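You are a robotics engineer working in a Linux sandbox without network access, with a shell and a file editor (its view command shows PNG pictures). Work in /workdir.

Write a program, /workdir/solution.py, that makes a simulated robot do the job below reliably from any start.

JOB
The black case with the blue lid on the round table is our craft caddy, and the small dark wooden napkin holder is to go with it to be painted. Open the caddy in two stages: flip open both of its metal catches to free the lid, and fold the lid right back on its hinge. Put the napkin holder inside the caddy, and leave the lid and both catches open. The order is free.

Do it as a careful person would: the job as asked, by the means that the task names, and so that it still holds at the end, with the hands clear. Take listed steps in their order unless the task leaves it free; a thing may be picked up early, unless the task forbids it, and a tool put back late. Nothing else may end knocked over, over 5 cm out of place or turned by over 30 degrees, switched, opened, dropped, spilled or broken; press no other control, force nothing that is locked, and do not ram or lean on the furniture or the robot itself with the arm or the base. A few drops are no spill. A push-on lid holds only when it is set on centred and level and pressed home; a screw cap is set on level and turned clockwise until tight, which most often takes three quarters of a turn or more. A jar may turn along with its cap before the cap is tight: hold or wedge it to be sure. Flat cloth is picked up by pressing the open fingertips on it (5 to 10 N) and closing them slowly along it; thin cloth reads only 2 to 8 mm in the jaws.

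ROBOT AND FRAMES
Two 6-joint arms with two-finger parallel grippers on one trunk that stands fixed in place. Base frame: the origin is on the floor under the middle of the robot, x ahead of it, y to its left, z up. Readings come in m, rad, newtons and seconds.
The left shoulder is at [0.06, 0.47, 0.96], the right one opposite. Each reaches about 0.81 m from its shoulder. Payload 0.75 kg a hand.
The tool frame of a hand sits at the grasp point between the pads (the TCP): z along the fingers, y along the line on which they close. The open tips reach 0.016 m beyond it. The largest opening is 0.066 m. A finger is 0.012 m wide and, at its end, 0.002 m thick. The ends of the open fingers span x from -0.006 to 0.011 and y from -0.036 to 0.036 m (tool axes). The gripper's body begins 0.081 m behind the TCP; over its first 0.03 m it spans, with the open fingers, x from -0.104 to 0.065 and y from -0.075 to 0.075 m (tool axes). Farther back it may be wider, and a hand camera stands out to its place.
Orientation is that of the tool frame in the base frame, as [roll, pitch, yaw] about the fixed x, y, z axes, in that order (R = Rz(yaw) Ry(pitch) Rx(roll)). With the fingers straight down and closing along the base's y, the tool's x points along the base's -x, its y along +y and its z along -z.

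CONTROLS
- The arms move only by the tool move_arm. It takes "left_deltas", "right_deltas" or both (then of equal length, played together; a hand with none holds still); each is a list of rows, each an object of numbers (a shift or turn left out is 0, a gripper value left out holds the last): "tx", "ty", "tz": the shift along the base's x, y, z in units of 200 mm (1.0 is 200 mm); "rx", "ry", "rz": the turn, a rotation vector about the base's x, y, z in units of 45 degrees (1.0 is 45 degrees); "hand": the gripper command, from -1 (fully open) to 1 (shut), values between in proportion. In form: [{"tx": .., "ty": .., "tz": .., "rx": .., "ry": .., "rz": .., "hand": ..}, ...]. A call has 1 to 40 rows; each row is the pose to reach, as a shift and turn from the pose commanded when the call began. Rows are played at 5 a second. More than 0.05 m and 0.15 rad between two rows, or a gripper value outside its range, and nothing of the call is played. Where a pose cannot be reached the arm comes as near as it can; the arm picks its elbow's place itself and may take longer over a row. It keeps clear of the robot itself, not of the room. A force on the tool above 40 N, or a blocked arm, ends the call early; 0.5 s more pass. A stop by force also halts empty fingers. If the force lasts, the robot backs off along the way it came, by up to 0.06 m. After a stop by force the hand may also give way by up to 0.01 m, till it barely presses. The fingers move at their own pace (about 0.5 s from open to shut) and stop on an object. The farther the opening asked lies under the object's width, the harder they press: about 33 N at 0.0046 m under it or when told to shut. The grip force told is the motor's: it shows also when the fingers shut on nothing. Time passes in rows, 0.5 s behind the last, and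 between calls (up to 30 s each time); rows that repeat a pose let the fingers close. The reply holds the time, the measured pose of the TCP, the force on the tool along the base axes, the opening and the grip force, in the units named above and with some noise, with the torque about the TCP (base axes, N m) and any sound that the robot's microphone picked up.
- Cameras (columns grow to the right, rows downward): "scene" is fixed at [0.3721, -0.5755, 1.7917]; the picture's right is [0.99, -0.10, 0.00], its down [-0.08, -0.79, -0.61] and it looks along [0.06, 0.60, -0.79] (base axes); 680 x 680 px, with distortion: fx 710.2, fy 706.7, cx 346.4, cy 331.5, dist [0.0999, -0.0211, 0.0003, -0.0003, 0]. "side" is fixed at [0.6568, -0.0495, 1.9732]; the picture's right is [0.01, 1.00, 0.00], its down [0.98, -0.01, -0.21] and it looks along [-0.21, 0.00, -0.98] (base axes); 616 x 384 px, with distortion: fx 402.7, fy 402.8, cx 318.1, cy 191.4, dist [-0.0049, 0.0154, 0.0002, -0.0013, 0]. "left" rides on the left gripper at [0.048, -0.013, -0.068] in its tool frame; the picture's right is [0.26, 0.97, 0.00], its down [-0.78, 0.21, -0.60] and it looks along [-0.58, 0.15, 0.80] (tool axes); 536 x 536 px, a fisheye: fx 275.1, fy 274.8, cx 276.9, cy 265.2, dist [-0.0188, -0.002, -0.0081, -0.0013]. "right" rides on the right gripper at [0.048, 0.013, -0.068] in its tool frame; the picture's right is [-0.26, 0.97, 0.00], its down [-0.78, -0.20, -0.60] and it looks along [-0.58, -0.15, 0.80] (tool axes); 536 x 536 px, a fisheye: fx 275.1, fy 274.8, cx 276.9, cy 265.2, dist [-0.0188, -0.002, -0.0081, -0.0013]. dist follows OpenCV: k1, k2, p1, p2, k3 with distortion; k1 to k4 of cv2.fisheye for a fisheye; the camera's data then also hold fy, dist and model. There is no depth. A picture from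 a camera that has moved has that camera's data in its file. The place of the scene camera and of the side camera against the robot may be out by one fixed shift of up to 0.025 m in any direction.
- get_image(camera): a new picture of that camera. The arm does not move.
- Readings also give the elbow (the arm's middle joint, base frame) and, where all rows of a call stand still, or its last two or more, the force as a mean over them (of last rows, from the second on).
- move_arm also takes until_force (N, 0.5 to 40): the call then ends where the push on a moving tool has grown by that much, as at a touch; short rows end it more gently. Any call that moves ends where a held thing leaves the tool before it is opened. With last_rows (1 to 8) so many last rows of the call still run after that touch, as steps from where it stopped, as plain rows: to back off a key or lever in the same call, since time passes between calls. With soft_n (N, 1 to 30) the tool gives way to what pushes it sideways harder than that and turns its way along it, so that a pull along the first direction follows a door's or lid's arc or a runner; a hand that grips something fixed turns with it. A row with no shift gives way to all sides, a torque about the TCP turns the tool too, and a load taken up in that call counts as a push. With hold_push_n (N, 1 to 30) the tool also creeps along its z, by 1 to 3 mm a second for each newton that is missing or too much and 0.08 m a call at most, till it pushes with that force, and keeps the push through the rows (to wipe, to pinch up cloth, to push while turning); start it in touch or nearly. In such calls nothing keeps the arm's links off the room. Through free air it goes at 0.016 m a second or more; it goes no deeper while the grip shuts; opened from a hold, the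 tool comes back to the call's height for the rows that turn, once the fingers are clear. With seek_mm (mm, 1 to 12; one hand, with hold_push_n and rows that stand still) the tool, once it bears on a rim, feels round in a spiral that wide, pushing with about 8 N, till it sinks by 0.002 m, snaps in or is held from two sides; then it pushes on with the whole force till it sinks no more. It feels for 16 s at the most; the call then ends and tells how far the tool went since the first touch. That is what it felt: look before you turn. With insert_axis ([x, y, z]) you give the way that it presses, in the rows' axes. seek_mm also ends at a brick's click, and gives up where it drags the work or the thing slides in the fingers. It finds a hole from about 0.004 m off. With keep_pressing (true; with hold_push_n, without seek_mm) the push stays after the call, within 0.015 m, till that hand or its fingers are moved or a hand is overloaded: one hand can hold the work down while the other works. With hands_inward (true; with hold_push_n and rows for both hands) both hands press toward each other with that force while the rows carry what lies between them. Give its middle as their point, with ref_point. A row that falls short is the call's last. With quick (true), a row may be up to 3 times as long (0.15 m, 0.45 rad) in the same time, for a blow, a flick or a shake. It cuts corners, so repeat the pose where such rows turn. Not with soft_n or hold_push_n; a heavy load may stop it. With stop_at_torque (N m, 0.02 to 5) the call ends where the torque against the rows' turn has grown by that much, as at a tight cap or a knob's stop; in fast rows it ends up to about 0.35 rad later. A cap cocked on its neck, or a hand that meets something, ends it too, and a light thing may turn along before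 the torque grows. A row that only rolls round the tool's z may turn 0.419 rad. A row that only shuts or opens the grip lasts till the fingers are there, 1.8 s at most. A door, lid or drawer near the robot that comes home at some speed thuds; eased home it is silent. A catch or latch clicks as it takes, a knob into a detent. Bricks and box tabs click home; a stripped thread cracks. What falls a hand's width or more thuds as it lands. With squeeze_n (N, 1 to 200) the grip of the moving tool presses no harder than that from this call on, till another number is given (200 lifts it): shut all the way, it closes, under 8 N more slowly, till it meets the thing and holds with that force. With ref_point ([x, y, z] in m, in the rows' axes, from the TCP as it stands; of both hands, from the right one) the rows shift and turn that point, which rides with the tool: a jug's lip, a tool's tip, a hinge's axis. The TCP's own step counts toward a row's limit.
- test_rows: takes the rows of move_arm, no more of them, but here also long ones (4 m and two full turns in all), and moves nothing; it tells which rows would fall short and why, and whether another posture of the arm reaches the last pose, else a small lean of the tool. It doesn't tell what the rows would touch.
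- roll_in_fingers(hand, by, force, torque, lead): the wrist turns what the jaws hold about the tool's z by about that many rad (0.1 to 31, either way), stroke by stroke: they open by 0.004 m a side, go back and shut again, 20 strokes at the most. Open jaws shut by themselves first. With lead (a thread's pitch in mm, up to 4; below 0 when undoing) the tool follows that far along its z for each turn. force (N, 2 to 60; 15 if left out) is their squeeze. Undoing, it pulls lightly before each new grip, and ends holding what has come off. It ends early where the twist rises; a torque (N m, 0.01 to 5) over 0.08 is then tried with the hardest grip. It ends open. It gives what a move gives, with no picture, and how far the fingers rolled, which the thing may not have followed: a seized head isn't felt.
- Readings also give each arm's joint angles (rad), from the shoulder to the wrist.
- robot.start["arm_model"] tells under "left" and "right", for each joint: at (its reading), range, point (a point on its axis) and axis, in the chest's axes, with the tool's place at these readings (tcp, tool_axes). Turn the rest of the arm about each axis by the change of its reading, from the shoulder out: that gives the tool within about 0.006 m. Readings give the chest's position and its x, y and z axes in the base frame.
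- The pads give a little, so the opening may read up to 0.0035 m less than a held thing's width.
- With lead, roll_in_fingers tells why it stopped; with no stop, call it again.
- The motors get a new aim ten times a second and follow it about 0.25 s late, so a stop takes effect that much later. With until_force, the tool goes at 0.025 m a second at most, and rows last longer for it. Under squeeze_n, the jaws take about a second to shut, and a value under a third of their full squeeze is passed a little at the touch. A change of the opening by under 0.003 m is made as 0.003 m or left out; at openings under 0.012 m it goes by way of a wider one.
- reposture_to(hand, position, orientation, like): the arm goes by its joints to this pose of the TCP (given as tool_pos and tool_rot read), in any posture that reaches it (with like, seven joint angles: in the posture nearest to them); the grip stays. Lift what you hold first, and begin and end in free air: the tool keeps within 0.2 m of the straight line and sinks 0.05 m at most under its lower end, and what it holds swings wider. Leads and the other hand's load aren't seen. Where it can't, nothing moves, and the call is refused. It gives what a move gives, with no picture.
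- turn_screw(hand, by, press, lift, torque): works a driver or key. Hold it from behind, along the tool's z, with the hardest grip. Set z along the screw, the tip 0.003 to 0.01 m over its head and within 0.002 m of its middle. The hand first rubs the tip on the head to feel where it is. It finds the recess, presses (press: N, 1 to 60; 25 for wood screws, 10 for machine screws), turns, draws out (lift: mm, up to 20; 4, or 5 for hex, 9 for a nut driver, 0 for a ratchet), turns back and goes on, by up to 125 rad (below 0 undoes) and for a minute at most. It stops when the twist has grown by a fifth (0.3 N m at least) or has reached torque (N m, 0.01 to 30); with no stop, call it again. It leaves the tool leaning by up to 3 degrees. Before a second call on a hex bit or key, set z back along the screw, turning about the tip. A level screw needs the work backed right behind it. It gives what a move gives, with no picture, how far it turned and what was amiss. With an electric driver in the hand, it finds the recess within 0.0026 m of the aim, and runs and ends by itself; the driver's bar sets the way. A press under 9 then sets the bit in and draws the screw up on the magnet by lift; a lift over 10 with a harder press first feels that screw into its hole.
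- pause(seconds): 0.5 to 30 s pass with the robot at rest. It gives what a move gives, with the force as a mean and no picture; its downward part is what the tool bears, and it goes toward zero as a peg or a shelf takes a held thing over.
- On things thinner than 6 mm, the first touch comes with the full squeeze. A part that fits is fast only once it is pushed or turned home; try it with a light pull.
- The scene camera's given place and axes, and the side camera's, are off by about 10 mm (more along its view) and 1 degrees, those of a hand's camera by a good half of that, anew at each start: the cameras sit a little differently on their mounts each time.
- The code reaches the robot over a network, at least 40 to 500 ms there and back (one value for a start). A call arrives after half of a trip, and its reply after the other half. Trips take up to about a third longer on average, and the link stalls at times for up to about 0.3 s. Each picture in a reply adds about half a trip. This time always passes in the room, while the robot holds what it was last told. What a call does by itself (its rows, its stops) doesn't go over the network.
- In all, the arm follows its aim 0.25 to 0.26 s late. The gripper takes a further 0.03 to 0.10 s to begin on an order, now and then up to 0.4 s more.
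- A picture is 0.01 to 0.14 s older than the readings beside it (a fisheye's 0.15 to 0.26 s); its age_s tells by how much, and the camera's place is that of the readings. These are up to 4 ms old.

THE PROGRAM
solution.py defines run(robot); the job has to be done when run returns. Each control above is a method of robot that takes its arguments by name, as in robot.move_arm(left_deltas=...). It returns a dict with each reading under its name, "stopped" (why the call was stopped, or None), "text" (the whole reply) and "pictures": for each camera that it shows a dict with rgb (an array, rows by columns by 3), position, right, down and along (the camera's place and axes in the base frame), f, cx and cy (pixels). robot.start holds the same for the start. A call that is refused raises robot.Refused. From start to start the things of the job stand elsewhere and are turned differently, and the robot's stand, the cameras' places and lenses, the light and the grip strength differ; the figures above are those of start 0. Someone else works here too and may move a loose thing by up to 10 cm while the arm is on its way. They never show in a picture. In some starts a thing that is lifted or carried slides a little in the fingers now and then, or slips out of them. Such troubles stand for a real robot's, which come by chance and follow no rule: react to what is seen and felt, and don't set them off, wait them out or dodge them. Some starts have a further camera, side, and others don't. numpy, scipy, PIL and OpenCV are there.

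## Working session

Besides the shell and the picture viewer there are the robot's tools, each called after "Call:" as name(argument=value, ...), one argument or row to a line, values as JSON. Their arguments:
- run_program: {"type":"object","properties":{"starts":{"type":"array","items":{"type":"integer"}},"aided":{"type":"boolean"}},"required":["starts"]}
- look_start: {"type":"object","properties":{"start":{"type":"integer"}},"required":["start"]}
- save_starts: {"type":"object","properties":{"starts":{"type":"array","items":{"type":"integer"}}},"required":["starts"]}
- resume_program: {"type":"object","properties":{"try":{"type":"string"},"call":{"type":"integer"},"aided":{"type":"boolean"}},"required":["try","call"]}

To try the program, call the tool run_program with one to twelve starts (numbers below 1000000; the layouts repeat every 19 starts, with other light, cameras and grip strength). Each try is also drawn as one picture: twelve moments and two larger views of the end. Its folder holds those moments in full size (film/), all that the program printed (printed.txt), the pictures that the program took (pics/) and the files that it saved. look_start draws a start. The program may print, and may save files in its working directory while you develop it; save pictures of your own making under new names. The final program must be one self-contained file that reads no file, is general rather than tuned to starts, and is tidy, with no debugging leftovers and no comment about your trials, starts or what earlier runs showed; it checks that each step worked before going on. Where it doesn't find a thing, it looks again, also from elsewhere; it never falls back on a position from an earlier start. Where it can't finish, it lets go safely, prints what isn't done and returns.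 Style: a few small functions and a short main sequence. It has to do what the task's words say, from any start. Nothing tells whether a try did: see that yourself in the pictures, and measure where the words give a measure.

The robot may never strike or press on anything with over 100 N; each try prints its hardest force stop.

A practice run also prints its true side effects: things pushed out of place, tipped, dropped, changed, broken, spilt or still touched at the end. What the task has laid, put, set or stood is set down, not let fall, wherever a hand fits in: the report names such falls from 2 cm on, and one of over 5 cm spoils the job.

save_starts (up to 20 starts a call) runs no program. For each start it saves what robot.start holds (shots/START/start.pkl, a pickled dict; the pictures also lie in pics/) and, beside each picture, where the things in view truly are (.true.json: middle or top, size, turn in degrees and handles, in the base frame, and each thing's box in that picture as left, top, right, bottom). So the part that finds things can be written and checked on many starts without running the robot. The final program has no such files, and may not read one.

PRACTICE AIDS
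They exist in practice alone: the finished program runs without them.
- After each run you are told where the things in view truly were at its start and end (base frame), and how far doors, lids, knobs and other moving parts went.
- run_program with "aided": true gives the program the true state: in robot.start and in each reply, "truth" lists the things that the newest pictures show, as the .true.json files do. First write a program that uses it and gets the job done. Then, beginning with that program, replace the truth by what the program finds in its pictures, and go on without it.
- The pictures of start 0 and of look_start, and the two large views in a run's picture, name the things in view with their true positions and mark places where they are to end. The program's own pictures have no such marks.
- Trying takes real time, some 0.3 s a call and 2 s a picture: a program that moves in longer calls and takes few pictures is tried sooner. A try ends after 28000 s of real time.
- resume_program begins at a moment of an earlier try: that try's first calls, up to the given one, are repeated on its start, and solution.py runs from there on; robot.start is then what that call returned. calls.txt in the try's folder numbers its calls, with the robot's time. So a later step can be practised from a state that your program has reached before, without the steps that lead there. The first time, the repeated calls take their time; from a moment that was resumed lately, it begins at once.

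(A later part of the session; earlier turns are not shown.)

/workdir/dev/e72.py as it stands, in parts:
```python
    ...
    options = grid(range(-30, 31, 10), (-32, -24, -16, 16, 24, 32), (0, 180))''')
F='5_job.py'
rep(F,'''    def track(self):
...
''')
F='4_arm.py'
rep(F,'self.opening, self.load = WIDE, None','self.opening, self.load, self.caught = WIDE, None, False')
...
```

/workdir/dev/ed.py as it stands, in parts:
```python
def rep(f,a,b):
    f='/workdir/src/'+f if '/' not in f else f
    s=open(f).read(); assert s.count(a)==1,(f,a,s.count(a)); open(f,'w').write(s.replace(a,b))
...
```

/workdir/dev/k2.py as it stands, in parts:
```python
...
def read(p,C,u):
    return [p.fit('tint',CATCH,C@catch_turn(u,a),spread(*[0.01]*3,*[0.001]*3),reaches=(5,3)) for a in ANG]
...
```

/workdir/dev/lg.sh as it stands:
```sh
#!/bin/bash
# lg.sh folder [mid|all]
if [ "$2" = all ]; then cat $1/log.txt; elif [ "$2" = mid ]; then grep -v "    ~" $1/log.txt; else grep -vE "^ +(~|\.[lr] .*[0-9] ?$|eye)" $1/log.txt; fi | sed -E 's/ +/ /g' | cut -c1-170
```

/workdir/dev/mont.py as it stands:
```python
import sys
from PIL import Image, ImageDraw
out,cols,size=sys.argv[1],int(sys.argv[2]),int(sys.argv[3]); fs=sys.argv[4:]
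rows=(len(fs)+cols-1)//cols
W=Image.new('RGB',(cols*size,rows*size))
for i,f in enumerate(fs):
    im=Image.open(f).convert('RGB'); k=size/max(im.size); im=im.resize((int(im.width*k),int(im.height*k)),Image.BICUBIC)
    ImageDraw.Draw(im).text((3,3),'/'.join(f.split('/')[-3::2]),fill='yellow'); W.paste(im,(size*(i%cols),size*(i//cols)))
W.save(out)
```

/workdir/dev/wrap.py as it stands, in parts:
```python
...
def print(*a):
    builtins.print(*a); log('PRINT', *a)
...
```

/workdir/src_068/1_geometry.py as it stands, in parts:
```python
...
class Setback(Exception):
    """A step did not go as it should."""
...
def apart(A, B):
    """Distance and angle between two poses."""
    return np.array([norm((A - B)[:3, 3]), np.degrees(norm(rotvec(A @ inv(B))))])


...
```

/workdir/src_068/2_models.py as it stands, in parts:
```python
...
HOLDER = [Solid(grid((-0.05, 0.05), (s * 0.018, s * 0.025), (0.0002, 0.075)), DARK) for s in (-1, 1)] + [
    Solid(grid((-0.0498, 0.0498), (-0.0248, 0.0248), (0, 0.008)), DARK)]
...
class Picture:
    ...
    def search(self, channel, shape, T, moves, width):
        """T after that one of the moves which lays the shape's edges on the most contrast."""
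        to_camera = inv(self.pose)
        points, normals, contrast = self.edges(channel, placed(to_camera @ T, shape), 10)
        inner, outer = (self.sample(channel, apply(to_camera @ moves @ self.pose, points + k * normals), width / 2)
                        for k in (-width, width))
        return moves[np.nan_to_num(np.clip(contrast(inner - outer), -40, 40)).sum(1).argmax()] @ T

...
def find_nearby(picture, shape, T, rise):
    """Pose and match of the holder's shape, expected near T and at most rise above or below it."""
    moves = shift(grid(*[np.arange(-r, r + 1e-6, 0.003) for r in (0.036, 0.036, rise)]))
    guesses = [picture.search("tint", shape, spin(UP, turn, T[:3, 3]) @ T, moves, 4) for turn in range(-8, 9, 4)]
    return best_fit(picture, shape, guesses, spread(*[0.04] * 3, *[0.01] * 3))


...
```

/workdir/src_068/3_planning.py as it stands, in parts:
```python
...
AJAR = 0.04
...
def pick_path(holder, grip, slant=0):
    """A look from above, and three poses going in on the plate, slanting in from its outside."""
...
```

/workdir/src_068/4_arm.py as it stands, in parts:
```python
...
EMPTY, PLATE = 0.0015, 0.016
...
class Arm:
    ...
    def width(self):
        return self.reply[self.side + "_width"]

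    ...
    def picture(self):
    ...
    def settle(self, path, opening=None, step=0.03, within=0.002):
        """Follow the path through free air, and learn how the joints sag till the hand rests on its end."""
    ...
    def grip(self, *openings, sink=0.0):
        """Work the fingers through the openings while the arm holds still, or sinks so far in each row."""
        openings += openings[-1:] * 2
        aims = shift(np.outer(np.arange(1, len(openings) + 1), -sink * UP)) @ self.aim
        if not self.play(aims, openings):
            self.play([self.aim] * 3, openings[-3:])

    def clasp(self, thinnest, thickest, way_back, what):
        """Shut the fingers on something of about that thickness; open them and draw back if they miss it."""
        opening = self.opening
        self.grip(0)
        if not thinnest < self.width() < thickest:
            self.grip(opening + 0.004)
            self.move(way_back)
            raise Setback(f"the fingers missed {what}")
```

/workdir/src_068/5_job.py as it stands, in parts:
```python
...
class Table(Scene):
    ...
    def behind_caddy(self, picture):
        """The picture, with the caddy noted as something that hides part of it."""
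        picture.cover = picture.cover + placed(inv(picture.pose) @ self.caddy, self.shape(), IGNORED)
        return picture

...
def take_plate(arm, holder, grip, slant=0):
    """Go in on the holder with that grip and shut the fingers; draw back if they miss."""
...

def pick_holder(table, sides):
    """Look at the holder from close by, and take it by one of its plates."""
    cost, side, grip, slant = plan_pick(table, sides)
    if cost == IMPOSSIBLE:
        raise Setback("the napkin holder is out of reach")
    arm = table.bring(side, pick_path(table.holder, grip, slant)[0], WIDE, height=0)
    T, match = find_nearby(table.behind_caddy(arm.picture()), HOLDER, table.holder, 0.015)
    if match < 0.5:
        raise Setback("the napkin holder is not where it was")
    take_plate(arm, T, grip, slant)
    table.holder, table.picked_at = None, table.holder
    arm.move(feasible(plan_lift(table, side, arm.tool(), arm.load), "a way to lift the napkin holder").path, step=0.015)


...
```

```bash
cd /workdir; dev/mk.sh final; sed -n 225,279p src/2_models.py; grep -n -A75 "^class Picture" src/2_models.py | sed -n 1,5p; grep -h "nearby" runs/*/log.txt | awk '{print $3}' | sort | uniq -c | tr '\n' ' '
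```

```text
    for yaw in range(0, 180, 5):
        inside = (np.abs(apply(spin(UP, -yaw), around)) < (0.2, 0.104, 1)).all(1)
        score = cv2.filter2D(blue, -1, (inside / inside.sum()).reshape(65, 65), borderType=cv2.BORDER_CONSTANT)
        guesses.append((score.max(), yaw, cells.reshape(-1, 3)[score.argmax()]))
    _, yaw, middle = max(guesses, key=lambda g: g[0])
    shape, fits = caddy_shape(dict.fromkeys(CATCHES, 0), 0), []
    for T in level(shift(middle)) @ spin(UP, [yaw, yaw + 180]):
        T = picture.search("blue", shape, T, slides(0.04, 0.008, (-8, -4, 0, 4, 8), middle), 6)
        fits.append(picture.fit("blue", shape, T, spread(0.02, 0.02, 0.1, 0.03, 0.03, 0.02)))
    return max(fits, key=lambda f: f[1])


def dark_shapes(picture, caddy):
    """Rough poses of dark shapes of the holder's size on the table, the likeliest first; and how dark each is."""
    spots = grid(np.arange(0.3, 0.9, 0.008), np.arange(-0.6, 0.62, 0.008), [TABLE])
    spots = spots[(np.abs(apply(inv(caddy), spots)) > (0.21, 0.115, 1)).any(1)]
    table = np.nanpercentile(picture.see("dark", spots), 35)
    spots = spots[picture.see("dark", spots + 0.02 * UP, 1) > table + 30]
    poses = (shift(spots)[:, None] @ spin(UP, np.arange(0, 180, 15))).reshape(-1, 4, 4)
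    inner = grid(np.linspace(-0.042, 0.042, 4), (-0.02, 0.02), (0.008, 0.038, 0.066))
    outer = np.vstack([grid(np.linspace(-0.05, 0.05, 4), (-0.036, 0.036), (0, 0.08)),
                       grid((-0.061, 0.061), (-0.02, 0.02), (0, 0.08))])
    inside, outside = (np.clip(np.nan_to_num(picture.see("dark", apply(poses, p), 1) - table, nan=30), 15, 55)
                       for p in (inner, outer))
    order = np.argsort(outside.mean(1) - 2 * inside.mean(1))
    while len(order):
        yield poses[order[0]], np.mean(inside[order[0]] > 30)
        order = order[norm((poses[order] - poses[order[0]])[:, :3, 3], axis=1) > 0.012]


def find_standing(picture, caddy, slack):
    """Pose and match of the likeliest napkin holder that stands on the table."""
    fits = [(None, 0)]
    for (guess, darkness), coarse in product(islice(dark_shapes(picture, caddy), 6), ((), (24, 16, 12))):
        T, match = picture.fit("dark", HOLDER, guess, slack, reaches=(*coarse, 8, 6, 4, 3))
        fits.append((T, match * darkness))
    return max(fits, key=lambda f: f[1])


def best_fit(picture, shape, guesses, slack):
    """Pose and match of the holder's shape, from the best of the guesses and from slides of that along its plates."""
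    def best_of(poses):
        return max((picture.fit("tint", shape, T, slack, reaches=(10, 7, 5, 3)) for T in poses), key=lambda f: f[1])

    steps = np.arange(-0.03, 0.031, 0.003)
    return best_of(best_of(guesses)[0] @ shift([*np.outer(steps, U), *np.outer(steps, UP)]))


def find_nearby(picture, shape, T, rise):
    """Pose and match of the holder's shape, expected near T and at most rise above or below it."""
    moves = shift(grid(*[np.arange(-r, r + 1e-6, 0.003) for r in (0.036, 0.036, rise)]))
    guesses = [picture.search("tint", shape, spin(UP, turn, T[:3, 3]) @ T, moves, 4) for turn in range(-8, 9, 4)]
    return best_fit(picture, shape, guesses, spread(*[0.04] * 3, *[0.01] * 3))


100:class Picture:
101-    """A camera picture, the camera's pose, and solids (in the camera's frame) that hide part of the view."""
102-
103-    def __init__(self, data):
104-        self.lens, self.cover = data, []
      1 m0.14       1 m0.22       3 m0.23       1 m0.24       1 m0.25       1 m0.30       1 m0.35       1 m0.38       2 m0.43       2 m0.46       1 m0.51       2 m0.59       2 m0.60       1 m0.61       1 m0.64       2 m0.66       2 m0.67       1 m0.68       1 m0.71       5 m0.72       6 m0.73       2 m0.74       5 m0.75       4 m0.76      10 m0.77       7 m0.78      11 m0.79       6 m0.80      12 m0.81      13 m0.82      10 m0.83      15 m0.84       6 m0.85      11 m0.86       8 m0.87      13 m0.88       9 m0.89      19 m0.90      16 m0.91      15 m0.92       4 m0.93       1 m0.94       1 m0.95 
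```

```bash
cd /workdir; python - <<'EOF'
import re,glob,numpy as np
n=0
for f in sorted(glob.glob('runs/*/log.txt')):
    t=open(f).read()
    if 'survey' not in t: continue
    n+=1
    pre=t.split('== pick_holder')[0]
    h=[(float(a),float(b)) for m,a,b in re.findall(r'  holder m(\d\.\d+) \((-?[\d.]+),(-?[\d.]+),',pre) if float(m)>0.55]
    if h and np.hypot(*(np.array(h[-1])-h[0]))>0.02: print(f,'holder',h[0],h[-1])
    m=re.search(r'== pick_holder.*?nearby #\d+ m(\d\.\d+) \[(.*?)\]',t,re.S)
    if m:
        v=np.array(m[2].split(),float)
        if float(m[1])<0.6 or np.linalg.norm(v)>22: print(f,'near',m[1],v)
    s=re.search(r'survey \((-?[\d.]+),(-?[\d.]+)',t); k=re.search(r'track m[\d.]+ \((-?[\d.]+),(-?[\d.]+)',t)
    if s and k and np.hypot(float(s[1])-float(k[1]),float(s[2])-float(k[2]))>0.015: print(f,'caddy',s.groups(),k.groups())
print(n)
EOF
dev/lg.sh runs/047_start306 | grep -B8 -A4 "has been moved" | head -30
```

```text
runs/021_start9/log.txt near 0.92 [18.5 14.8  0.3]
runs/026_start41/log.txt near 0.84 [-19.4 -10.    2.9]
runs/027_start57/log.txt holder (0.527, 0.099) (0.501, 0.069)
runs/028_start57/log.txt holder (0.527, 0.099) (0.504, 0.104)
runs/033_start79/log.txt near 0.30 [ 32.8 -42.1  23.2]
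runs/034_start80/log.txt near 0.79 [-5.1 45.7 -8.6]
runs/034_start93/log.txt holder (0.485, 0.247) (0.584, 0.235)
runs/043_start100/log.txt holder (0.477, 0.299) (0.553, 0.273)
runs/043_start93/log.txt holder (0.485, 0.246) (0.584, 0.262)
150grep: runs/047_start306/log.txt: No such file or directory
```

```bash
cd /workdir; cat runs/047_start306/printed.txt; ls runs/047_start306 runs/047_start306/film | tr '\n' ' '; ls runs/047_start306/pics | grep png | tr '\n' ' '
```

```text
Setback: the caddy didn't come along.
Setback: the caddy has been moved.
runs/047_start306: calls.txt film film.png pics printed.txt solution.py  runs/047_start306/film: 00_0s.png 01_26s.png 02_54s.png 03_83s.png 04_115s.png 05_138s.png 06_199s.png 07_255s.png 08_313s.png 09_324s.png 10_334s.png 11_352s.png 000_left.png 000_right.png 000_scene.png 000_side.png 001_scene.png 002_side.png 011_left.png 012_scene.png 013_scene.png 017_scene.png 018_right.png 025_scene.png 030_scene.png 036_scene.png 037_left.png 049_scene.png 050_left.png 052_scene.png 053_left.png 060_scene.png 061_left.png 062_scene.png 064_scene.png 065_left.png 076_scene.png 077_left.png 079_scene.png 080_left.png 086_scene.png 087_left.png 088_scene.png 089_scene.png 093_scene.png 094_right.png 107_scene.png 108_side.png 109_scene.png 110_scene.png 111_scene.png 113_left.png 121_left.png 126_scene.png 127_left.png 128_left.png 133_left.png 142_left.png 143_scene.png 146_scene.png 147_left.png 152_scene.png 153_scene.png 155_scene.png 156_left.png 160_scene.png 163_scene.png 164_scene.png 167_scene.png 168_scene.png 170_scene.png 171_left.png 175_scene.png 178_scene.png 
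```

```bash
cd /workdir/dev; P=../runs/047_start306/pics; ./py mont.py /workdir/view/a.png 4 300 $P/001_scene.png $P/017_scene.png $P/153_scene.png $P/160_scene.png $P/164_scene.png $P/167_scene.png $P/168_scene.png $P/178_scene.png
```

```text
(no output)
```

View /workdir/view/a.png

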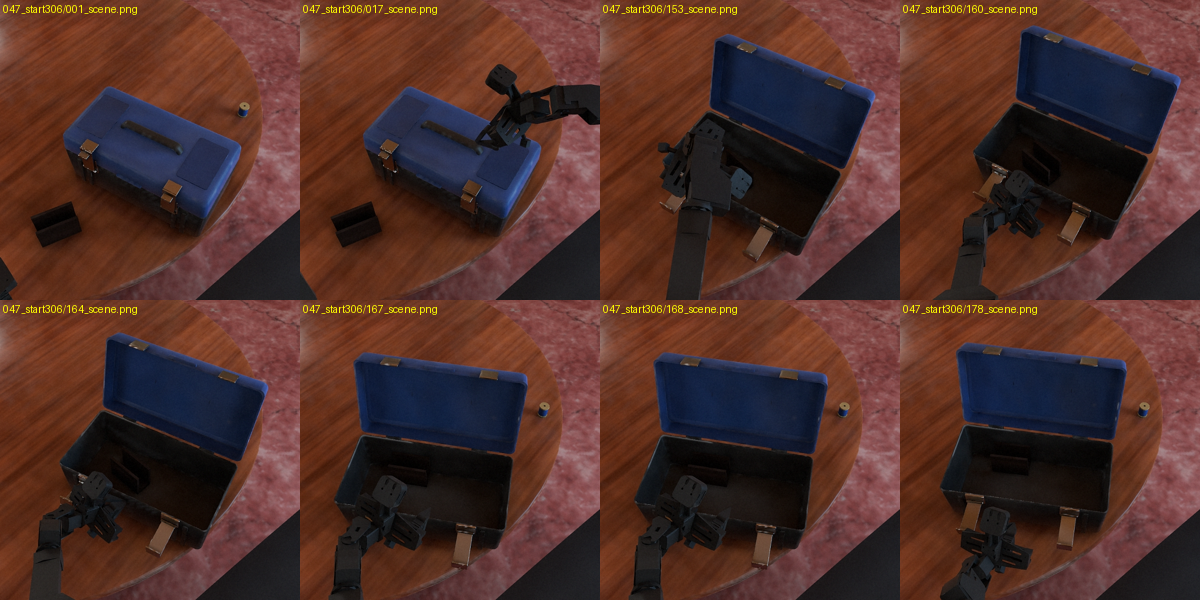

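```bash
cd /workdir/dev; cat > e73.py <<'EOF'
from ed import *
rep('5_job.py', '''def pick_holder(table, sides):
    """Look at the holder from close by, and take it by one of its plates."""
''', '''def sight_holder(table, arm, T, within):
    """The holder's pose as the hand sees it, which has to be near T."""
    seen, match = find_nearby(table.behind_caddy(arm.picture()), HOLDER, T, 0.015)
    if match < 0.5 or apart(seen, T)[0] > within:
        raise Setback("the napkin holder is not where it was")
    return seen


def pick_holder(table, sides):
    """Look at the holder from above and again just before going in, and take it by one of its plates."""
''')
rep('5_job.py', '''    T, match = find_nearby(table.behind_caddy(arm.picture()), HOLDER, table.holder, 0.015)
    if match < 0.5:
        raise Setback("the napkin holder is not where it was")
    take_plate(arm, T, grip, slant)
''', '''    T = sight_holder(table, arm, table.holder, 0.04)
    arm.settle(pick_path(T, grip, slant)[1:2], AJAR, within=0.008)
    take_plate(arm, sight_holder(table, arm, T, 0.012), grip, slant)
''')
rep('4_arm.py', '''"""Shut the fingers on something of about that thickness; open them and draw back if they miss it."""''',
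 '''"""Shut the fingers on something of about that thickness; let go and draw back if they miss it."""''')
rep('4_arm.py', '''            self.grip(opening + 0.004)
''', '''            if self.width() > EMPTY:
                self.grip(opening + 0.004)
''')
EOF
cat ed.py; ./py e73.py; ./mk.sh; diff -r ../src ../src_068 | grep -c '^[<>]'
```

```text
def rep(f,a,b):
    f='/workdir/src/'+f if '/' not in f else f
    s=open(f).read(); assert s.count(a)==1,(f,a,s.count(a)); open(f,'w').write(s.replace(a,b))
def cut(f,a,b,new):
    f='/workdir/src/'+f if '/' not in f else f
    s=open(f).read(); assert s.count(a)==1,(f,a,s.count(a)); i=s.index(a); j=s.index(b,i+1) if b else len(s); open(f,'w').write(s[:i]+new+s[j:])
22
```

Call:
run_program(
  starts=[581,79,80,573,575,576,578,579,584,587,588,450],
  aided=true,
)

```text
start 581: the program ran to its end; ended at 323 s after 146 calls; force stops 0; side effects: none; picture: runs/072_start581/film.png
truly, at the start (base frame, m): left catch of the tool box middle [0.526, 0.053, 0.987], turned to -0.0 degrees (shut 0.0, open 95.0); right catch of the tool box middle [0.364, -0.102, 0.987], turned to -0.0 degrees (shut 0.0, open 95.0); tool box lid middle [0.521, -0.104, 0.997], turned to -0.0 degrees (shut 0.0, open 105.0); napkin holder middle [0.541, 0.234, 0.867], turned -49.0 degrees; tool box middle [0.522, -0.105, 0.891], turned -136.0 degrees; blue reel of thread middle [0.5, -0.469, 0.85], turned 90.0 degrees
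truly, at the end (base frame, m): left catch of the tool box middle [0.525, 0.096, 0.93], turned to 95.0 degrees (shut 0.0, open 95.0); right catch of the tool box middle [0.338, -0.028, 0.93], turned to 95.0 degrees (shut 0.0, open 95.0); tool box lid middle [0.618, -0.249, 1.047], turned to 105.0 degrees (shut 0.0, open 105.0); napkin holder middle [0.584, -0.055, 0.871], turned -131.0 degrees; tool box middle [0.522, -0.103, 0.891], turned -147.0 degrees
truly, parts that move: left catch of the tool box turns from 0 (shut) to 95 (open) degrees: -0 at the start, -0 to 95 on the way, 95 at the end; right catch of the tool box turns from 0 (shut) to 95 (open) degrees: -0 at the start, -0 to 95 on the way, 95 at the end; tool box lid turns from 0 (shut) to 105 (open) degrees: -0 at the start, -0 to 105 on the way, 105 at the end

start 79: the program ran to its end; ended at 399 s after 154 calls; force stops 0; side effects: none; picture: runs/072_start79/film.png
truly, at the start (base frame, m): left catch of the tool box middle [0.504, -0.229, 0.987], turned to -0.0 degrees (shut 0.0, open 95.0); right catch of the tool box middle [0.723, -0.277, 0.987], turned to -0.0 degrees (shut 0.0, open 95.0); tool box lid middle [0.637, -0.145, 0.997], turned to -0.0 degrees (shut 0.0, open 105.0); napkin holder middle [0.549, 0.182, 0.867], turned -88.0 degrees; tool box middle [0.637, -0.144, 0.891], turned -12.0 degrees
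truly, at the end (base frame, m): left catch of the tool box middle [0.474, -0.299, 0.93], turned to 95.0 degrees (shut 0.0, open 95.0); right catch of the tool box middle [0.693, -0.345, 0.93], turned to 95.0 degrees (shut 0.0, open 95.0); tool box lid middle [0.653, 0.01, 1.047], turned to 105.0 degrees (shut 0.0, open 105.0); napkin holder middle [0.619, -0.157, 0.871], turned -177.0 degrees; tool box middle [0.617, -0.161, 0.891], turned -12.0 degrees
truly, parts that move: left catch of the tool box turns from 0 (shut) to 95 (open) degrees: -0 at the start, -0 to 95 on the way, 95 at the end; right catch of the tool box turns from 0 (shut) to 95 (open) degrees: -0 at the start, -0 to 95 on the way, 95 at the end; tool box lid turns from 0 (shut) to 105 (open) degrees: -0 at the start, -0 to 105 on the way, 105 at the end

start 80: the program ran to its end; ended at 375 s after 151 calls; force stops 0; side effects: none; picture: runs/072_start80/film.png
truly, at the start (base frame, m): left catch of the tool box middle [0.375, -0.217, 0.987], turned to -0.0 degrees (shut 0.0, open 95.0); right catch of the tool box middle [0.568, -0.33, 0.987], turned to -0.0 degrees (shut 0.0, open 95.0); tool box lid middle [0.527, -0.178, 0.997], turned to -0.0 degrees (shut 0.0, open 105.0); napkin holder middle [0.506, 0.264, 0.867], turned -47.0 degrees; tool box middle [0.528, -0.177, 0.891], turned -30.0 degrees; blue reel of thread middle [0.457, -0.4, 0.85], turned 90.0 degrees
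truly, at the end (base frame, m): left catch of the tool box middle [0.357, -0.254, 0.93], turned to 95.0 degrees (shut 0.0, open 95.0); right catch of the tool box middle [0.549, -0.369, 0.93], turned to 95.0 degrees (shut 0.0, open 95.0); tool box lid middle [0.626, -0.02, 1.047], turned to 105.0 degrees (shut 0.0, open 105.0); napkin holder middle [0.616, -0.19, 0.871], turned 149.0 degrees; tool box middle [0.537, -0.17, 0.891], turned -31.0 degrees
truly, parts that move: left catch of the tool box turns from 0 (shut) to 95 (open) degrees: -0 at the start, -0 to 95 on the way, 95 at the end; right catch of the tool box turns from 0 (shut) to 95 (open) degrees: -0 at the start, -0 to 95 on the way, 95 at the end; tool box lid turns from 0 (shut) to 105 (open) degrees: -0 at the start, -0 to 105 on the way, 105 at the end
Setback: the napkin holder is not where it was.
Setback: the napkin holder is not where it was.
Setback: the napkin holder is not where it was.
Setback: the napkin holder is not where it was.
Setback: the napkin holder is not where it was.

start 573: the program ran to its end; ended at 412 s after 150 calls; force stops 0; side effects: none; picture: runs/072_start573/film.png
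truly, at the start (base frame, m): left catch of the tool box middle [0.504, -0.229, 0.987], turned to -0.0 degrees (shut 0.0, open 95.0); right catch of the tool box middle [0.723, -0.277, 0.987], turned to -0.0 degrees (shut 0.0, open 95.0); tool box lid middle [0.637, -0.145, 0.997], turned to -0.0 degrees (shut 0.0, open 105.0); napkin holder middle [0.549, 0.182, 0.867], turned -88.0 degrees; tool box middle [0.637, -0.144, 0.891], turned -12.0 degrees
truly, at the end (base frame, m): left catch of the tool box middle [0.472, -0.299, 0.93], turned to 95.0 degrees (shut 0.0, open 95.0); right catch of the tool box middle [0.691, -0.344, 0.93], turned to 95.0 degrees (shut 0.0, open 95.0); tool box lid middle [0.65, 0.01, 1.047], turned to 105.0 degrees (shut 0.0, open 105.0); napkin holder middle [0.617, -0.158, 0.871], turned -176.0 degrees; tool box middle [0.615, -0.161, 0.891], turned -12.0 degrees
truly, parts that move: left catch of the tool box turns from 0 (shut) to 95 (open) degrees: -0 at the start, -0 to 95 on the way, 95 at the end; right catch of the tool box turns from 0 (shut) to 95 (open) degrees: -0 at the start, -0 to 95 on the way, 95 at the end; tool box lid turns from 0 (shut) to 105 (open) degrees: -0 at the start, -0 to 105 on the way, 105 at the end
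Setback: the napkin holder is not where it was.

start 575: the program ran to its end; ended at 316 s after 137 calls; force stops 0; side effects: none; picture: runs/072_start575/film.png
truly, at the start (base frame, m): left catch of the tool box middle [0.622, 0.175, 0.987], turned to -0.0 degrees (shut 0.0, open 95.0); right catch of the tool box middle [0.399, 0.158, 0.987], turned to -0.0 degrees (shut 0.0, open 95.0); tool box lid middle [0.519, 0.056, 0.997], turned to -0.0 degrees (shut 0.0, open 105.0); napkin holder middle [0.48, 0.302, 0.867], turned 37.0 degrees; tool box middle [0.519, 0.055, 0.891], turned -176.0 degrees; blue reel of thread middle [0.464, -0.4, 0.85], turned 90.0 degrees
truly, at the end (base frame, m): left catch of the tool box middle [0.595, 0.222, 0.93], turned to 95.0 degrees (shut 0.0, open 95.0); right catch of the tool box middle [0.372, 0.206, 0.931], turned to 93.9 degrees (shut 0.0, open 95.0); tool box lid middle [0.507, -0.124, 1.047], turned to 105.0 degrees (shut 0.0, open 105.0); napkin holder middle [0.447, 0.027, 0.871], turned -10.0 degrees; tool box middle [0.495, 0.05, 0.891], turned -176.0 degrees
truly, parts that move: left catch of the tool box turns from 0 (shut) to 95 (open) degrees: -0 at the start, -0 to 95 on the way, 95 at the end; right catch of the tool box turns from 0 (shut) to 95 (open) degrees: -0 at the start, -0 to 95 on the way, 93.9 at the end; tool box lid turns from 0 (shut) to 105 (open) degrees: -0 at the start, -0 to 105 on the way, 105 at the end

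start 576: the program ran to its end; ended at 328 s after 143 calls; force stops 0; side effects: none; picture: runs/072_start576/film.png
truly, at the start (base frame, m): left catch of the tool box middle [0.491, -0.206, 0.987], turned to -0.0 degrees (shut 0.0, open 95.0); right catch of the tool box middle [0.66, -0.353, 0.987], turned to -0.0 degrees (shut 0.0, open 95.0); tool box lid middle [0.648, -0.196, 0.997], turned to -0.0 degrees (shut 0.0, open 105.0); napkin holder middle [0.544, 0.286, 0.867], turned 60.0 degrees; tool box middle [0.649, -0.195, 0.891], turned -41.0 degrees; blue reel of thread middle [0.55, -0.484, 0.85], turned 90.0 degrees
truly, at the end (base frame, m): left catch of the tool box middle [0.442, -0.26, 0.93], turned to 95.0 degrees (shut 0.0, open 95.0); right catch of the tool box middle [0.612, -0.406, 0.93], turned to 95.0 degrees (shut 0.0, open 95.0); tool box lid middle [0.747, -0.075, 1.047], turned to 105.0 degrees (shut 0.0, open 105.0); napkin holder middle [0.648, -0.193, 0.871], turned -11.0 degrees; tool box middle [0.634, -0.208, 0.891], turned -41.0 degrees
truly, parts that move: left catch of the tool box turns from 0 (shut) to 95 (open) degrees: -0 at the start, -0 to 95 on the way, 95 at the end; right catch of the tool box turns from 0 (shut) to 95 (open) degrees: -0 at the start, -0 to 95 on the way, 95 at the end; tool box lid turns from 0 (shut) to 105 (open) degrees: -0 at the start, -0 to 105 on the way, 105 at the end

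start 578: the program ran to its end; ended at 269 s after 160 calls; force stops 17, the hardest at 58 N; side effects: tool box was pushed out of place; picture: runs/072_start578/film.png
truly, at the start (base frame, m): left catch of the tool box middle [0.588, 0.008, 0.987], turned to -0.0 degrees (shut 0.0, open 95.0); right catch of the tool box middle [0.492, -0.195, 0.987], turned to -0.0 degrees (shut 0.0, open 95.0); tool box lid middle [0.64, -0.141, 0.997], turned to -0.0 degrees (shut 0.0, open 105.0); napkin holder middle [0.617, 0.196, 0.867], turned -10.0 degrees; tool box middle [0.641, -0.141, 0.891], turned -115.0 degrees; blue reel of thread middle [0.55, -0.471, 0.85], turned 90.0 degrees
truly, at the end (base frame, m): left catch of the tool box middle [0.554, -0.144, 0.93], turned to 95.0 degrees (shut 0.0, open 95.0); right catch of the tool box middle [0.347, -0.057, 0.93], turned to 95.0 degrees (shut 0.0, open 95.0); tool box lid middle [0.387, -0.251, 0.997], turned to -0.0 degrees (shut 0.0, open 105.0); napkin holder middle [0.617, 0.196, 0.867], turned -10.0 degrees; tool box middle [0.386, -0.252, 0.891], turned 157.0 degrees
truly, parts that move: left catch of the tool box turns from 0 (shut) to 95 (open) degrees: -0 at the start, -0 to 95 on the way, 95 at the end; right catch of the tool box turns from 0 (shut) to 95 (open) degrees: -0 at the start, -0 to 95 on the way, 95 at the end; tool box lid turns from 0 (shut) to 105 (open) degrees: -0 at the start, -0 to -0 on the way, -0 at the end
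Setback: the right arm is blocked.
Setback: the right arm is blocked.
Setback: the right arm is blocked.
Setback: the right arm is blocked.
Setback: the right arm is blocked.
Setback: the caddy is not to be seen.
Setback: the caddy is not to be seen.
Setback: the caddy is not to be seen.
Setback: the caddy is not to be seen.
Not done: a catch, the lid and the napkin holder.
Setback: the caddy is not to be seen.
Setback: the caddy is not to be seen.
Setback: the caddy is not to be seen.
Setback: the caddy is not to be seen.
Setback: the caddy is not to be seen.
Not done: the caddy is not back in its place.

start 579: the program ran to its end; ended at 434 s after 157 calls; force stops 1, the hardest at 40 N; side effects: none; picture: runs/072_start579/film.png
truly, at the start (base frame, m): left catch of the tool box middle [0.641, -0.207, 0.987], turned to 0.0 degrees (shut 0.0, open 95.0); right catch of the tool box middle [0.424, -0.151, 0.987], turned to 0.0 degrees (shut 0.0, open 95.0); tool box lid middle [0.505, -0.286, 0.997], turned to -0.0 degrees (shut 0.0, open 105.0); napkin holder middle [0.528, 0.26, 0.867], turned -69.0 degrees; tool box middle [0.505, -0.287, 0.891], turned 166.0 degrees; blue reel of thread middle [0.546, -0.5, 0.85], turned 90.0 degrees; table window left curtain middle [0.603, 0.716, 1.288], slid to 0.0 (shut 0.0, open 0.2)
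truly, at the end (base frame, m): left catch of the tool box middle [0.652, -0.15, 0.93], turned to 95.0 degrees (shut 0.0, open 95.0); right catch of the tool box middle [0.434, -0.099, 0.93], turned to 95.0 degrees (shut 0.0, open 95.0); tool box lid middle [0.466, -0.455, 1.047], turned to 105.0 degrees (shut 0.0, open 105.0); napkin holder middle [0.51, -0.266, 0.871], turned 166.0 degrees; tool box middle [0.506, -0.284, 0.891], turned 167.0 degrees
truly, parts that move: left catch of the tool box turns from 0 (shut) to 95 (open) degrees: 0 at the start, 0 to 95 on the way, 95 at the end; right catch of the tool box turns from 0 (shut) to 95 (open) degrees: 0 at the start, 0 to 95 on the way, 95 at the end; tool box lid turns from 0 (shut) to 105 (open) degrees: -0 at the start, -0 to 105 on the way, 105 at the end; table window left curtain slides from 0 (shut) to 200 (open) mm: 0 at the start, 0 to 0 on the way, 0 at the end
Setback: the napkin holder is not where it was.

start 584: the program ran to its end; ended at 324 s after 147 calls; force stops 0; side effects: none; picture: runs/072_start584/film.png
truly, at the start (base frame, m): left catch of the tool box middle [0.395, -0.038, 0.987], turned to -0.0 degrees (shut 0.0, open 95.0); right catch of the tool box middle [0.617, -0.01, 0.987], turned to -0.0 degrees (shut 0.0, open 95.0); tool box lid middle [0.492, 0.086, 0.997], turned to -0.0 degrees (shut 0.0, open 105.0); napkin holder middle [0.573, 0.325, 0.867], turned -168.0 degrees; tool box middle [0.492, 0.087, 0.891], turned 7.0 degrees; blue reel of thread middle [0.5, -0.369, 0.85], turned 90.0 degrees
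truly, at the end (base frame, m): left catch of the tool box middle [0.4, -0.081, 0.93], turned to 95.0 degrees (shut 0.0, open 95.0); right catch of the tool box middle [0.621, -0.043, 0.93], turned to 95.0 degrees (shut 0.0, open 95.0); tool box lid middle [0.452, 0.272, 1.047], turned to 105.0 degrees (shut 0.0, open 105.0); napkin holder middle [0.573, 0.325, 0.867], turned -168.0 degrees; tool box middle [0.482, 0.1, 0.891], turned 10.0 degrees
truly, parts that move: left catch of the tool box turns from 0 (shut) to 95 (open) degrees: -0 at the start, -0 to 95 on the way, 95 at the end; right catch of the tool box turns from 0 (shut) to 95 (open) degrees: -0 at the start, -0 to 95 on the way, 95 at the end; tool box lid turns from 0 (shut) to 105 (open) degrees: -0 at the start, -0 to 105 on the way, 105 at the end
Setback: the napkin holder is out of reach.
Setback: the napkin holder is out of reach.
Setback: the napkin holder is out of reach.
Setback: the napkin holder is out of reach.
Setback: the napkin holder is out of reach.
Setback: the napkin holder is out of reach.
Setback: the napkin holder is out of reach.
Setback: the napkin holder is out of reach.
Not done: the napkin holder is not in the caddy.

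start 587: the program ran to its end; ended at 382 s after 153 calls; force stops 0; side effects: none; picture: runs/072_start587/film.png
truly, at the start (base frame, m): left catch of the tool box middle [0.684, 0.144, 0.987], turned to -0.0 degrees (shut 0.0, open 95.0); right catch of the tool box middle [0.462, 0.111, 0.987], turned to -0.0 degrees (shut 0.0, open 95.0); tool box lid middle [0.589, 0.018, 0.997], turned to -0.0 degrees (shut 0.0, open 105.0); napkin holder middle [0.491, 0.253, 0.867], turned 178.0 degrees; tool box middle [0.589, 0.017, 0.891], turned -172.0 degrees; blue reel of thread middle [0.5, -0.429, 0.85], turned 90.0 degrees; table window left curtain middle [0.603, 0.716, 1.288], slid to 0.0 (shut 0.0, open 0.2)
truly, at the end (base frame, m): left catch of the tool box middle [0.693, 0.187, 0.93], turned to 95.0 degrees (shut 0.0, open 95.0); right catch of the tool box middle [0.469, 0.18, 0.93], turned to 95.0 degrees (shut 0.0, open 95.0); tool box lid middle [0.591, -0.155, 1.047], turned to 105.0 degrees (shut 0.0, open 105.0); napkin holder middle [0.522, 0.02, 0.871], turned -177.0 degrees; tool box middle [0.586, 0.02, 0.891], turned -178.0 degrees
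truly, parts that move: left catch of the tool box turns from 0 (shut) to 95 (open) degrees: -0 at the start, -0 to 95 on the way, 95 at the end; right catch of the tool box turns from 0 (shut) to 95 (open) degrees: -0 at the start, -0 to 95 on the way, 95 at the end; tool box lid turns from 0 (shut) to 105 (open) degrees: -0 at the start, -0 to 105 on the way, 105 at the end; table window left curtain slides from 0 (shut) to 200 (open) mm: 0 at the start, 0 to 0 on the way, 0 at the end

start 588: the program ran to its end; ended at 348 s after 153 calls; force stops 0; side effects: none; picture: runs/072_start588/film.png
truly, at the start (base frame, m): left catch of the tool box middle [0.621, 0.055, 0.987], turned to -0.0 degrees (shut 0.0, open 95.0); right catch of the tool box middle [0.454, -0.095, 0.987], turned to -0.0 degrees (shut 0.0, open 95.0); tool box lid middle [0.611, -0.102, 0.997], turned to -0.0 degrees (shut 0.0, open 105.0); napkin holder middle [0.475, 0.3, 0.867], turned 103.0 degrees; tool box middle [0.612, -0.103, 0.891], turned -138.0 degrees; blue reel of thread middle [0.5, -0.429, 0.85], turned 90.0 degrees
truly, at the end (base frame, m): left catch of the tool box middle [0.604, 0.087, 0.93], turned to 95.0 degrees (shut 0.0, open 95.0); right catch of the tool box middle [0.409, -0.023, 0.93], turned to 95.0 degrees (shut 0.0, open 95.0); tool box lid middle [0.673, -0.264, 1.047], turned to 105.0 degrees (shut 0.0, open 105.0); napkin holder middle [0.612, -0.096, 0.871], turned 45.0 degrees; tool box middle [0.588, -0.112, 0.891], turned -151.0 degrees
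truly, parts that move: left catch of the tool box turns from 0 (shut) to 95 (open) degrees: -0 at the start, -0 to 95 on the way, 95 at the end; right catch of the tool box turns from 0 (shut) to 95 (open) degrees: -0 at the start, -0 to 95 on the way, 95 at the end; tool box lid turns from 0 (shut) to 105 (open) degrees: -0 at the start, -0 to 105 on the way, 105 at the end

start 450: the program ran to its end; ended at 331 s after 140 calls; force stops 0; side effects: none; picture: runs/072_start450/film.png
truly, at the start (base frame, m): left catch of the tool box middle [0.384, 0.051, 0.987], turned to -0.0 degrees (shut 0.0, open 95.0); right catch of the tool box middle [0.508, -0.136, 0.987], turned to -0.0 degrees (shut 0.0, open 95.0); tool box lid middle [0.538, 0.018, 0.997], turned to -0.0 degrees (shut 0.0, open 105.0); napkin holder middle [0.569, 0.329, 0.867], turned 118.0 degrees; tool box middle [0.539, 0.019, 0.891], turned -56.0 degrees; blue reel of thread middle [0.5, -0.325, 0.85], turned 90.0 degrees
truly, at the end (base frame, m): left catch of the tool box middle [0.321, 0.068, 0.93], turned to 95.0 degrees (shut 0.0, open 95.0); right catch of the tool box middle [0.398, -0.142, 0.93], turned to 95.0 degrees (shut 0.0, open 95.0); tool box lid middle [0.678, 0.08, 1.047], turned to 105.0 degrees (shut 0.0, open 105.0); napkin holder middle [0.517, 0.064, 0.871], turned 109.0 degrees; tool box middle [0.514, 0.02, 0.891], turned -70.0 degrees
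truly, parts that move: left catch of the tool box turns from 0 (shut) to 95 (open) degrees: -0 at the start, -0 to 95 on the way, 95 at the end; right catch of the tool box turns from 0 (shut) to 95 (open) degrees: -0 at the start, -0 to 95 on the way, 95 at the end; tool box lid turns from 0 (shut) to 105 (open) degrees: -0 at the start, -0 to 105 on the way, 105 at the end
```

```bash
cd /workdir; dev/lg.sh runs/072_start578 mid | sed -E 's/ nap.*//' | awk '/== release_catch/{n++} n>=1' | head -75
```

```text
== release_catch #23 -0.112
 plan a catch right cost 2.0 z [-0.53 -0.16 -0.83] d0.556
 .r #24 n5 tip[ 95 -6 254] F[ 2 2 -10] w50.3 d0.418 
 .r #26 n45 tip[-88 -94 256] F[-18 -14 -11] w65.9 d0.557 
 eye right [ 0.9 3.3 -4.5] m0.57
 register r #28 m0.90 new[ 0 -3 0][-1.2 0.2 -0.5] z[ 0.2 0.1 0.2 0.9 0.2 -0.2]
 .r #29 n4 tip[-121 -77 193] F[-19 -13 -6] w0.0 d0.558 
 .r #30 n4 tip[-122 -77 182] F[10 6 22] w0.0 d0.547 
 pressed 16 above 0.4 tip[-122 -77 182] F[10 6 22];
 .r #31 n9 tip[-125 -82 187] F[ 8 8 28] w52.9 d0.546 
 .r #32 n5 tip[-89 -97 259] F[ 3 2 -8] w54.4 d0.558 
 .r #33 n3 tip[-88 -96 259] F[ 7 5 -3] w65.9 d0.558 
 track m0.77 (0.497,-0.186,-117) away 148 TRUE 20 -0 -0 too[0.501, -0.19, 0.891]-117.0/0
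 eye right [ 0.5 3.1 -4.4] m0.58
 register r #36 m0.84 new[ 0 -1 1][-0.3 0.1 -0.2] z[ 0.2 -0. 0.2 0.8 0.3 -0.1]
 catches [22.0, 0.0]
== fold_catch #36 -0.112
 plan a catch right cost 0.7 z [-0.5 0.24 -0.83] d0.537
 .r #37 n37 tip[ -81 -141 257] F[15 20 9] w65.9 d0.536 
 eye right [ 0.5 3.3 -4.2] m0.75
 register r #39 m0.70 new[1 5 1][ 0.3 -0.9 0.1] z[ 0.3 -0. 0.3 0.7 0. -0. ]
 .r #40 n5 tip[-113 -92 201] F[-14 -15 -6] w0.0 d0.537 
 .r #41 n28 tip[-117 -162 102] F[ 2 2 14] w0.0 d0.484 
 .r #42 n9 tip[ -80 -141 257] F[ 0 3 -8] w0.0 d0.533 
 .r #43 n3 tip[ -79 -139 259] F[ 0 1 -7] w65.5 d0.533 
 track m0.80 (0.497,-0.185,-117) away 148 TRUE 95 -0 -0 too[0.501, -0.19, 0.891]-117.0/0
 eye right [ 0.5 3.5 -4.4] m0.76
 register r #45 m0.72 new[ 1 2 -1][ 0.2 -0.6 -0.1] z[ 0.4 0.1 0.2 0.5 -0. 0. ]
 catches [22.0, 0.0]
 track m0.80 (0.497,-0.185,-117) away 148 TRUE 95 -0 -0 too[0.501, -0.19, 0.891]-117.0/0
== release_catch #46 0.112
 plan a catch right cost 0.5 z [-0.28 -0.18 -0.94] d0.474
 .r #47 n37 tip[119 -94 263] F[14 8 6] w65.5 d0.474 
 eye right [ -0.4 9.2 -22.7] m0.80
 register r #50 m0.86 new[ 1 -5 18][-0.9 0.4 0.4] z[0.3 0.1 0.1 0.5 0. 0. ]
 .r #51 n5 tip[105 -76 199] F[ 2 -3 20] w0.0 d0.435 
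 .r #52 n2 tip[105 -77 199] F[-7 -6 15] w0.0 d0.436 
 .r #53 n2 tip[105 -77 199] F[-6 -8 20] w0.0 d0.436 
 .r #54 n2 tip[105 -77 199] F[-10 -11 23] w0.0 d0.436 
 .r #55 n2 tip[105 -76 199] F[-10 -12 30] w0.0 d0.437 
 .r #56 n4 tip[102 -77 200] F[-1 2 -1] w0.0 d0.436 stopped in row 3 (right hand): F at 47 N (the read
 .r #57 n4 tip[102 -76 200] F[ 0 -1 1] w0.0 d0.436 stopped in row 4 (right hand): F at 52 N (the read
PRINT Setback: the right arm is blocked.
 track m0.80 (0.500,-0.182,-117) away 145 TRUE 95 3 -0 too[0.504, -0.187, 0.891]-117.0/0
== release_catch #58 0.112
 plan a catch right cost 2.5 z [-0.28 -0.18 -0.94] d0.477
 .r #59 n5 tip[110 -85 224] F[ 0 1 -9] w0.0 d0.446 
 .r #61 n9 tip[121 -98 260] F[ 2 0 -9] w65.9 d0.464 
 register r #64 m0.62 new[2 1 1][-0.8 1. 0.3] z[ 0.3 0.1 -0. 0.5 0.1 0. ]
 .r #65 n5 tip[102 -77 199] F[ 2 -2 38] w0.0 d0.441 
 .r #66 n2 tip[101 -79 201] F[-1 1 0] w0.0 d0.440 stopped in row 2 (right hand): F at 41 N (the read
 .r #67 n2 tip[102 -77 200] F[-5 -1 31] w0.0 d0.439 
 > stopped (right hand): the force on the tool passed its limit at 41 N (the readings are from after the stop); the commanded pose is now the measured one
 .r #69 n2 tip[101 -77 200] F[ 7 3 11] w0.0 d0.439 
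 > stopped (right hand): the force on the tool passed its limit at 40 N (the readings are from after the stop); the commanded pose is now the measured one
 .r #71 n2 tip[103 -78 200] F[2 4 3] w0.0 d0.440 
 > stopped (right hand): the force on the tool passed its limit at 51 N (the readings are from after the stop); the commanded pose is now the measured one
 .r #73 n2 tip[103 -77 200] F[12 6 12] w0.0 d0.439 
 > stopped (right hand): the force on the tool passed its limit at 46 N (the readings are from after the stop); the commanded pose is now the measured one
 .r #75 n4 tip[102 -77 200] F[ 7 2 30] w0.0 d0.430 
 pressed 23 above 19.5 tip[102 -77 200] F[ 7 2 30];
 .r #76 n9 tip[ 97 -84 204] F[ 3 4 40] w52.5 d0.429 
 .r #77 n6 tip[113 -91 305] F[ 1 1 -9] w55.1 d0.481 
 .r #78 n3 tip[112 -91 305] F[ 0 -1 -9] w65.9 d0.482 
 track m0.79 (0.519,-0.177,-115) away 125 TRUE 95 35 -0 too[0.523, -0.181, 0.891]-115.0/0
 register r #81 m0.81 new[-4 -3 -1][-0.3 0.2 0.1] z[ 0.3 0.2 -0.3 0.5 0.4 0. ]
 catches [95.0, 22.0]
== fold_catch #81 0.112
 plan a catch right cost 1.8 z [ 0. 0.14 -0.99] d0.513
 .r #82 n13 tip[ 109 -119 312] F[-14 -8 -13] w65.9 d0.522 
 .r #84 n25 tip[ 109 -128 248] F[ -8 -10 -8] w65.9 d0.504 
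 register r #87 m0.77 new[-7 0 1][ 0.4 -0.5 0.2] z[ 0.3 -0. -0.3 0.5 0.5 0.1]
 .r #88 n5 tip[110 -98 182] F[-5 6 20] w0.0 d0.476 
 .r #89 n2 tip[115 -87 195] F[-2 2 -7] w0.0 d0.476 
 .r #90 n2 tip[111 -90 200] F[ -3 -4 -10] w0.0 d0.479 
```

```bash
cd /workdir; for d in runs/072_*; do echo $d; dev/lg.sh $d | awk '/== pick_holder/{p=1} /== hand_over|lift/{p=0} p' | grep nearby | sed -E 's/TRUE.* nap//'; done
```

```text
runs/072_start450
 nearby #113 m0.81 [ 1.1 -0.7 2.3] [ 0. 0.1 -0.3] [0.569, 0.329, 0.867]118.0/0
 nearby #115 m0.77 [ 0.7 -0.6 0.4] [-0.1 -0. 0.2] [0.569, 0.329, 0.867]118.0/0
runs/072_start573
 nearby #102 m0.31 [-61.6 28.2 11.5] [ 0.9 0.6 -3.7] [0.492, 0.121, 0.867]-91.0/0
 nearby #109 m0.93 [-0.3 2.8 6.1] [1.6 2.6 0.5] [0.492, 0.121, 0.867]-91.0/0
 nearby #111 m0.93 [ 3.1 -7. 3.9] [-0.9 -0. 0.4] [0.492, 0.121, 0.867]-91.0/0
runs/072_start575
 nearby #100 m0.79 [ 3.9 -3.7 0.7] [ 0.1 -0.6 -0. ] [0.563, 0.296, 0.867]34.0/0
 nearby #102 m0.84 [-1. -0.6 0.5] [-0.3 0.1 -0. ] [0.563, 0.296, 0.867]34.0/0
runs/072_start576
 nearby #103 m0.92 [11.9 2.6 -3.4] [ 1.7 -0.7 4.4] [0.544, 0.286, 0.867]60.0/0
 nearby #105 m0.79 [-1.1 1.8 -0.6] [ 1.6 0.1 -1.1] [0.544, 0.286, 0.867]60.0/0
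runs/072_start578
runs/072_start579
 nearby #113 m0.81 [-52.9 35.6 1.5] [ 0.7 0.9 -4.2] [0.526, 0.194, 0.867]-71.0/0
 nearby #117 m0.91 [5.8 4.2 3. ] [-2.2 1.1 -2.5] [0.526, 0.194, 0.867]-71.0/0
 nearby #119 m0.90 [ 4.1 -1.6 -0.2] [-1.1 -0.5 1. ] [0.526, 0.194, 0.867]-71.0/0
runs/072_start581
 nearby #106 m0.84 [-0.2 -2.3 -3. ] [-2.6 -0.6 -1.9] [0.541, 0.234, 0.867]-49.0/0
 nearby #108 m0.80 [-0.9 1.5 0.2] [-0.4 -0.2 0.7] [0.541, 0.234, 0.867]-49.0/0
runs/072_start584
runs/072_start587
 nearby #97 m0.84 [-0.7 0.9 -1.8] [0.2 0.1 2.1] [0.491, 0.253, 0.867]178.0/0
 nearby #99 m0.92 [0.7 0.1 0.2] [ 0.2 -0.1 -0.3] [0.491, 0.253, 0.867]178.0/0
runs/072_start588
 nearby #114 m0.82 [-7.6 -1.6 4.2] [-0.9 1.7 -0.1] [0.475, 0.3, 0.867]103.0/0
 nearby #116 m0.82 [ 5.4 -5.2 0.6] [-0.7 -0.6 1.1] [0.475, 0.3, 0.867]103.0/0
runs/072_start79
 nearby #115 m0.93 [-0.2 1.3 5.1] [ 1.4 2.2 -0.1] [0.549, 0.182, 0.867]-88.0/0
 nearby #117 m0.86 [ 3.1 -6.7 4.2] [-0.7 0.1 0.4] [0.549, 0.182, 0.867]-88.0/0
runs/072_start80
 nearby #73 m0.79 [-29.2 51.7 -9.4] [-1.3 -2.4 3. ] [0.476, 0.204, 0.867]-44.0/0
 nearby #78 m0.83 [-11.2 -1.9 -7.1] [-1.7 -1.8 0.4] [0.47, 0.192, 0.867]-44.0/0
 nearby #80 m0.82 [-2.8 13.1 3.1] [ 1.5 0.3 -1.8] [0.47, 0.192, 0.867]-44.0/0
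 nearby #86 m0.82 [-10.9 -2.3 -7.1] [-1.8 -1.8 0.4] [0.47, 0.192, 0.867]-44.0/0
 nearby #88 m0.82 [-3.5 12.7 3.8] [ 1.5 0.3 -1.7] [0.47, 0.192, 0.867]-44.0/0
 nearby #94 m0.83 [-11. -1.7 -6.8] [-1.6 -1.7 0.4] [0.47, 0.192, 0.867]-44.0/0
 nearby #96 m0.82 [-2.9 12.5 3. ] [ 1.4 0.3 -1.7] [0.47, 0.192, 0.867]-44.0/0
 nearby #102 m0.83 [-11.1 -2.2 -6.9] [-1.7 -1.7 0.5] [0.47, 0.192, 0.867]-44.0/0
 nearby #104 m0.83 [-3. 13. 3.1] [ 1.3 0.3 -1.8] [0.47, 0.192, 0.867]-44.0/0
 nearby #110 m0.87 [-12.4 -6.4 -3.2] [-2.3 -0.9 0.6] [0.47, 0.192, 0.867]-44.0/0
 nearby #112 m0.81 [-1.3 7.6 0.3] [ 0.9 0.3 -0.8] [0.47, 0.192, 0.867]-44.0/0
```

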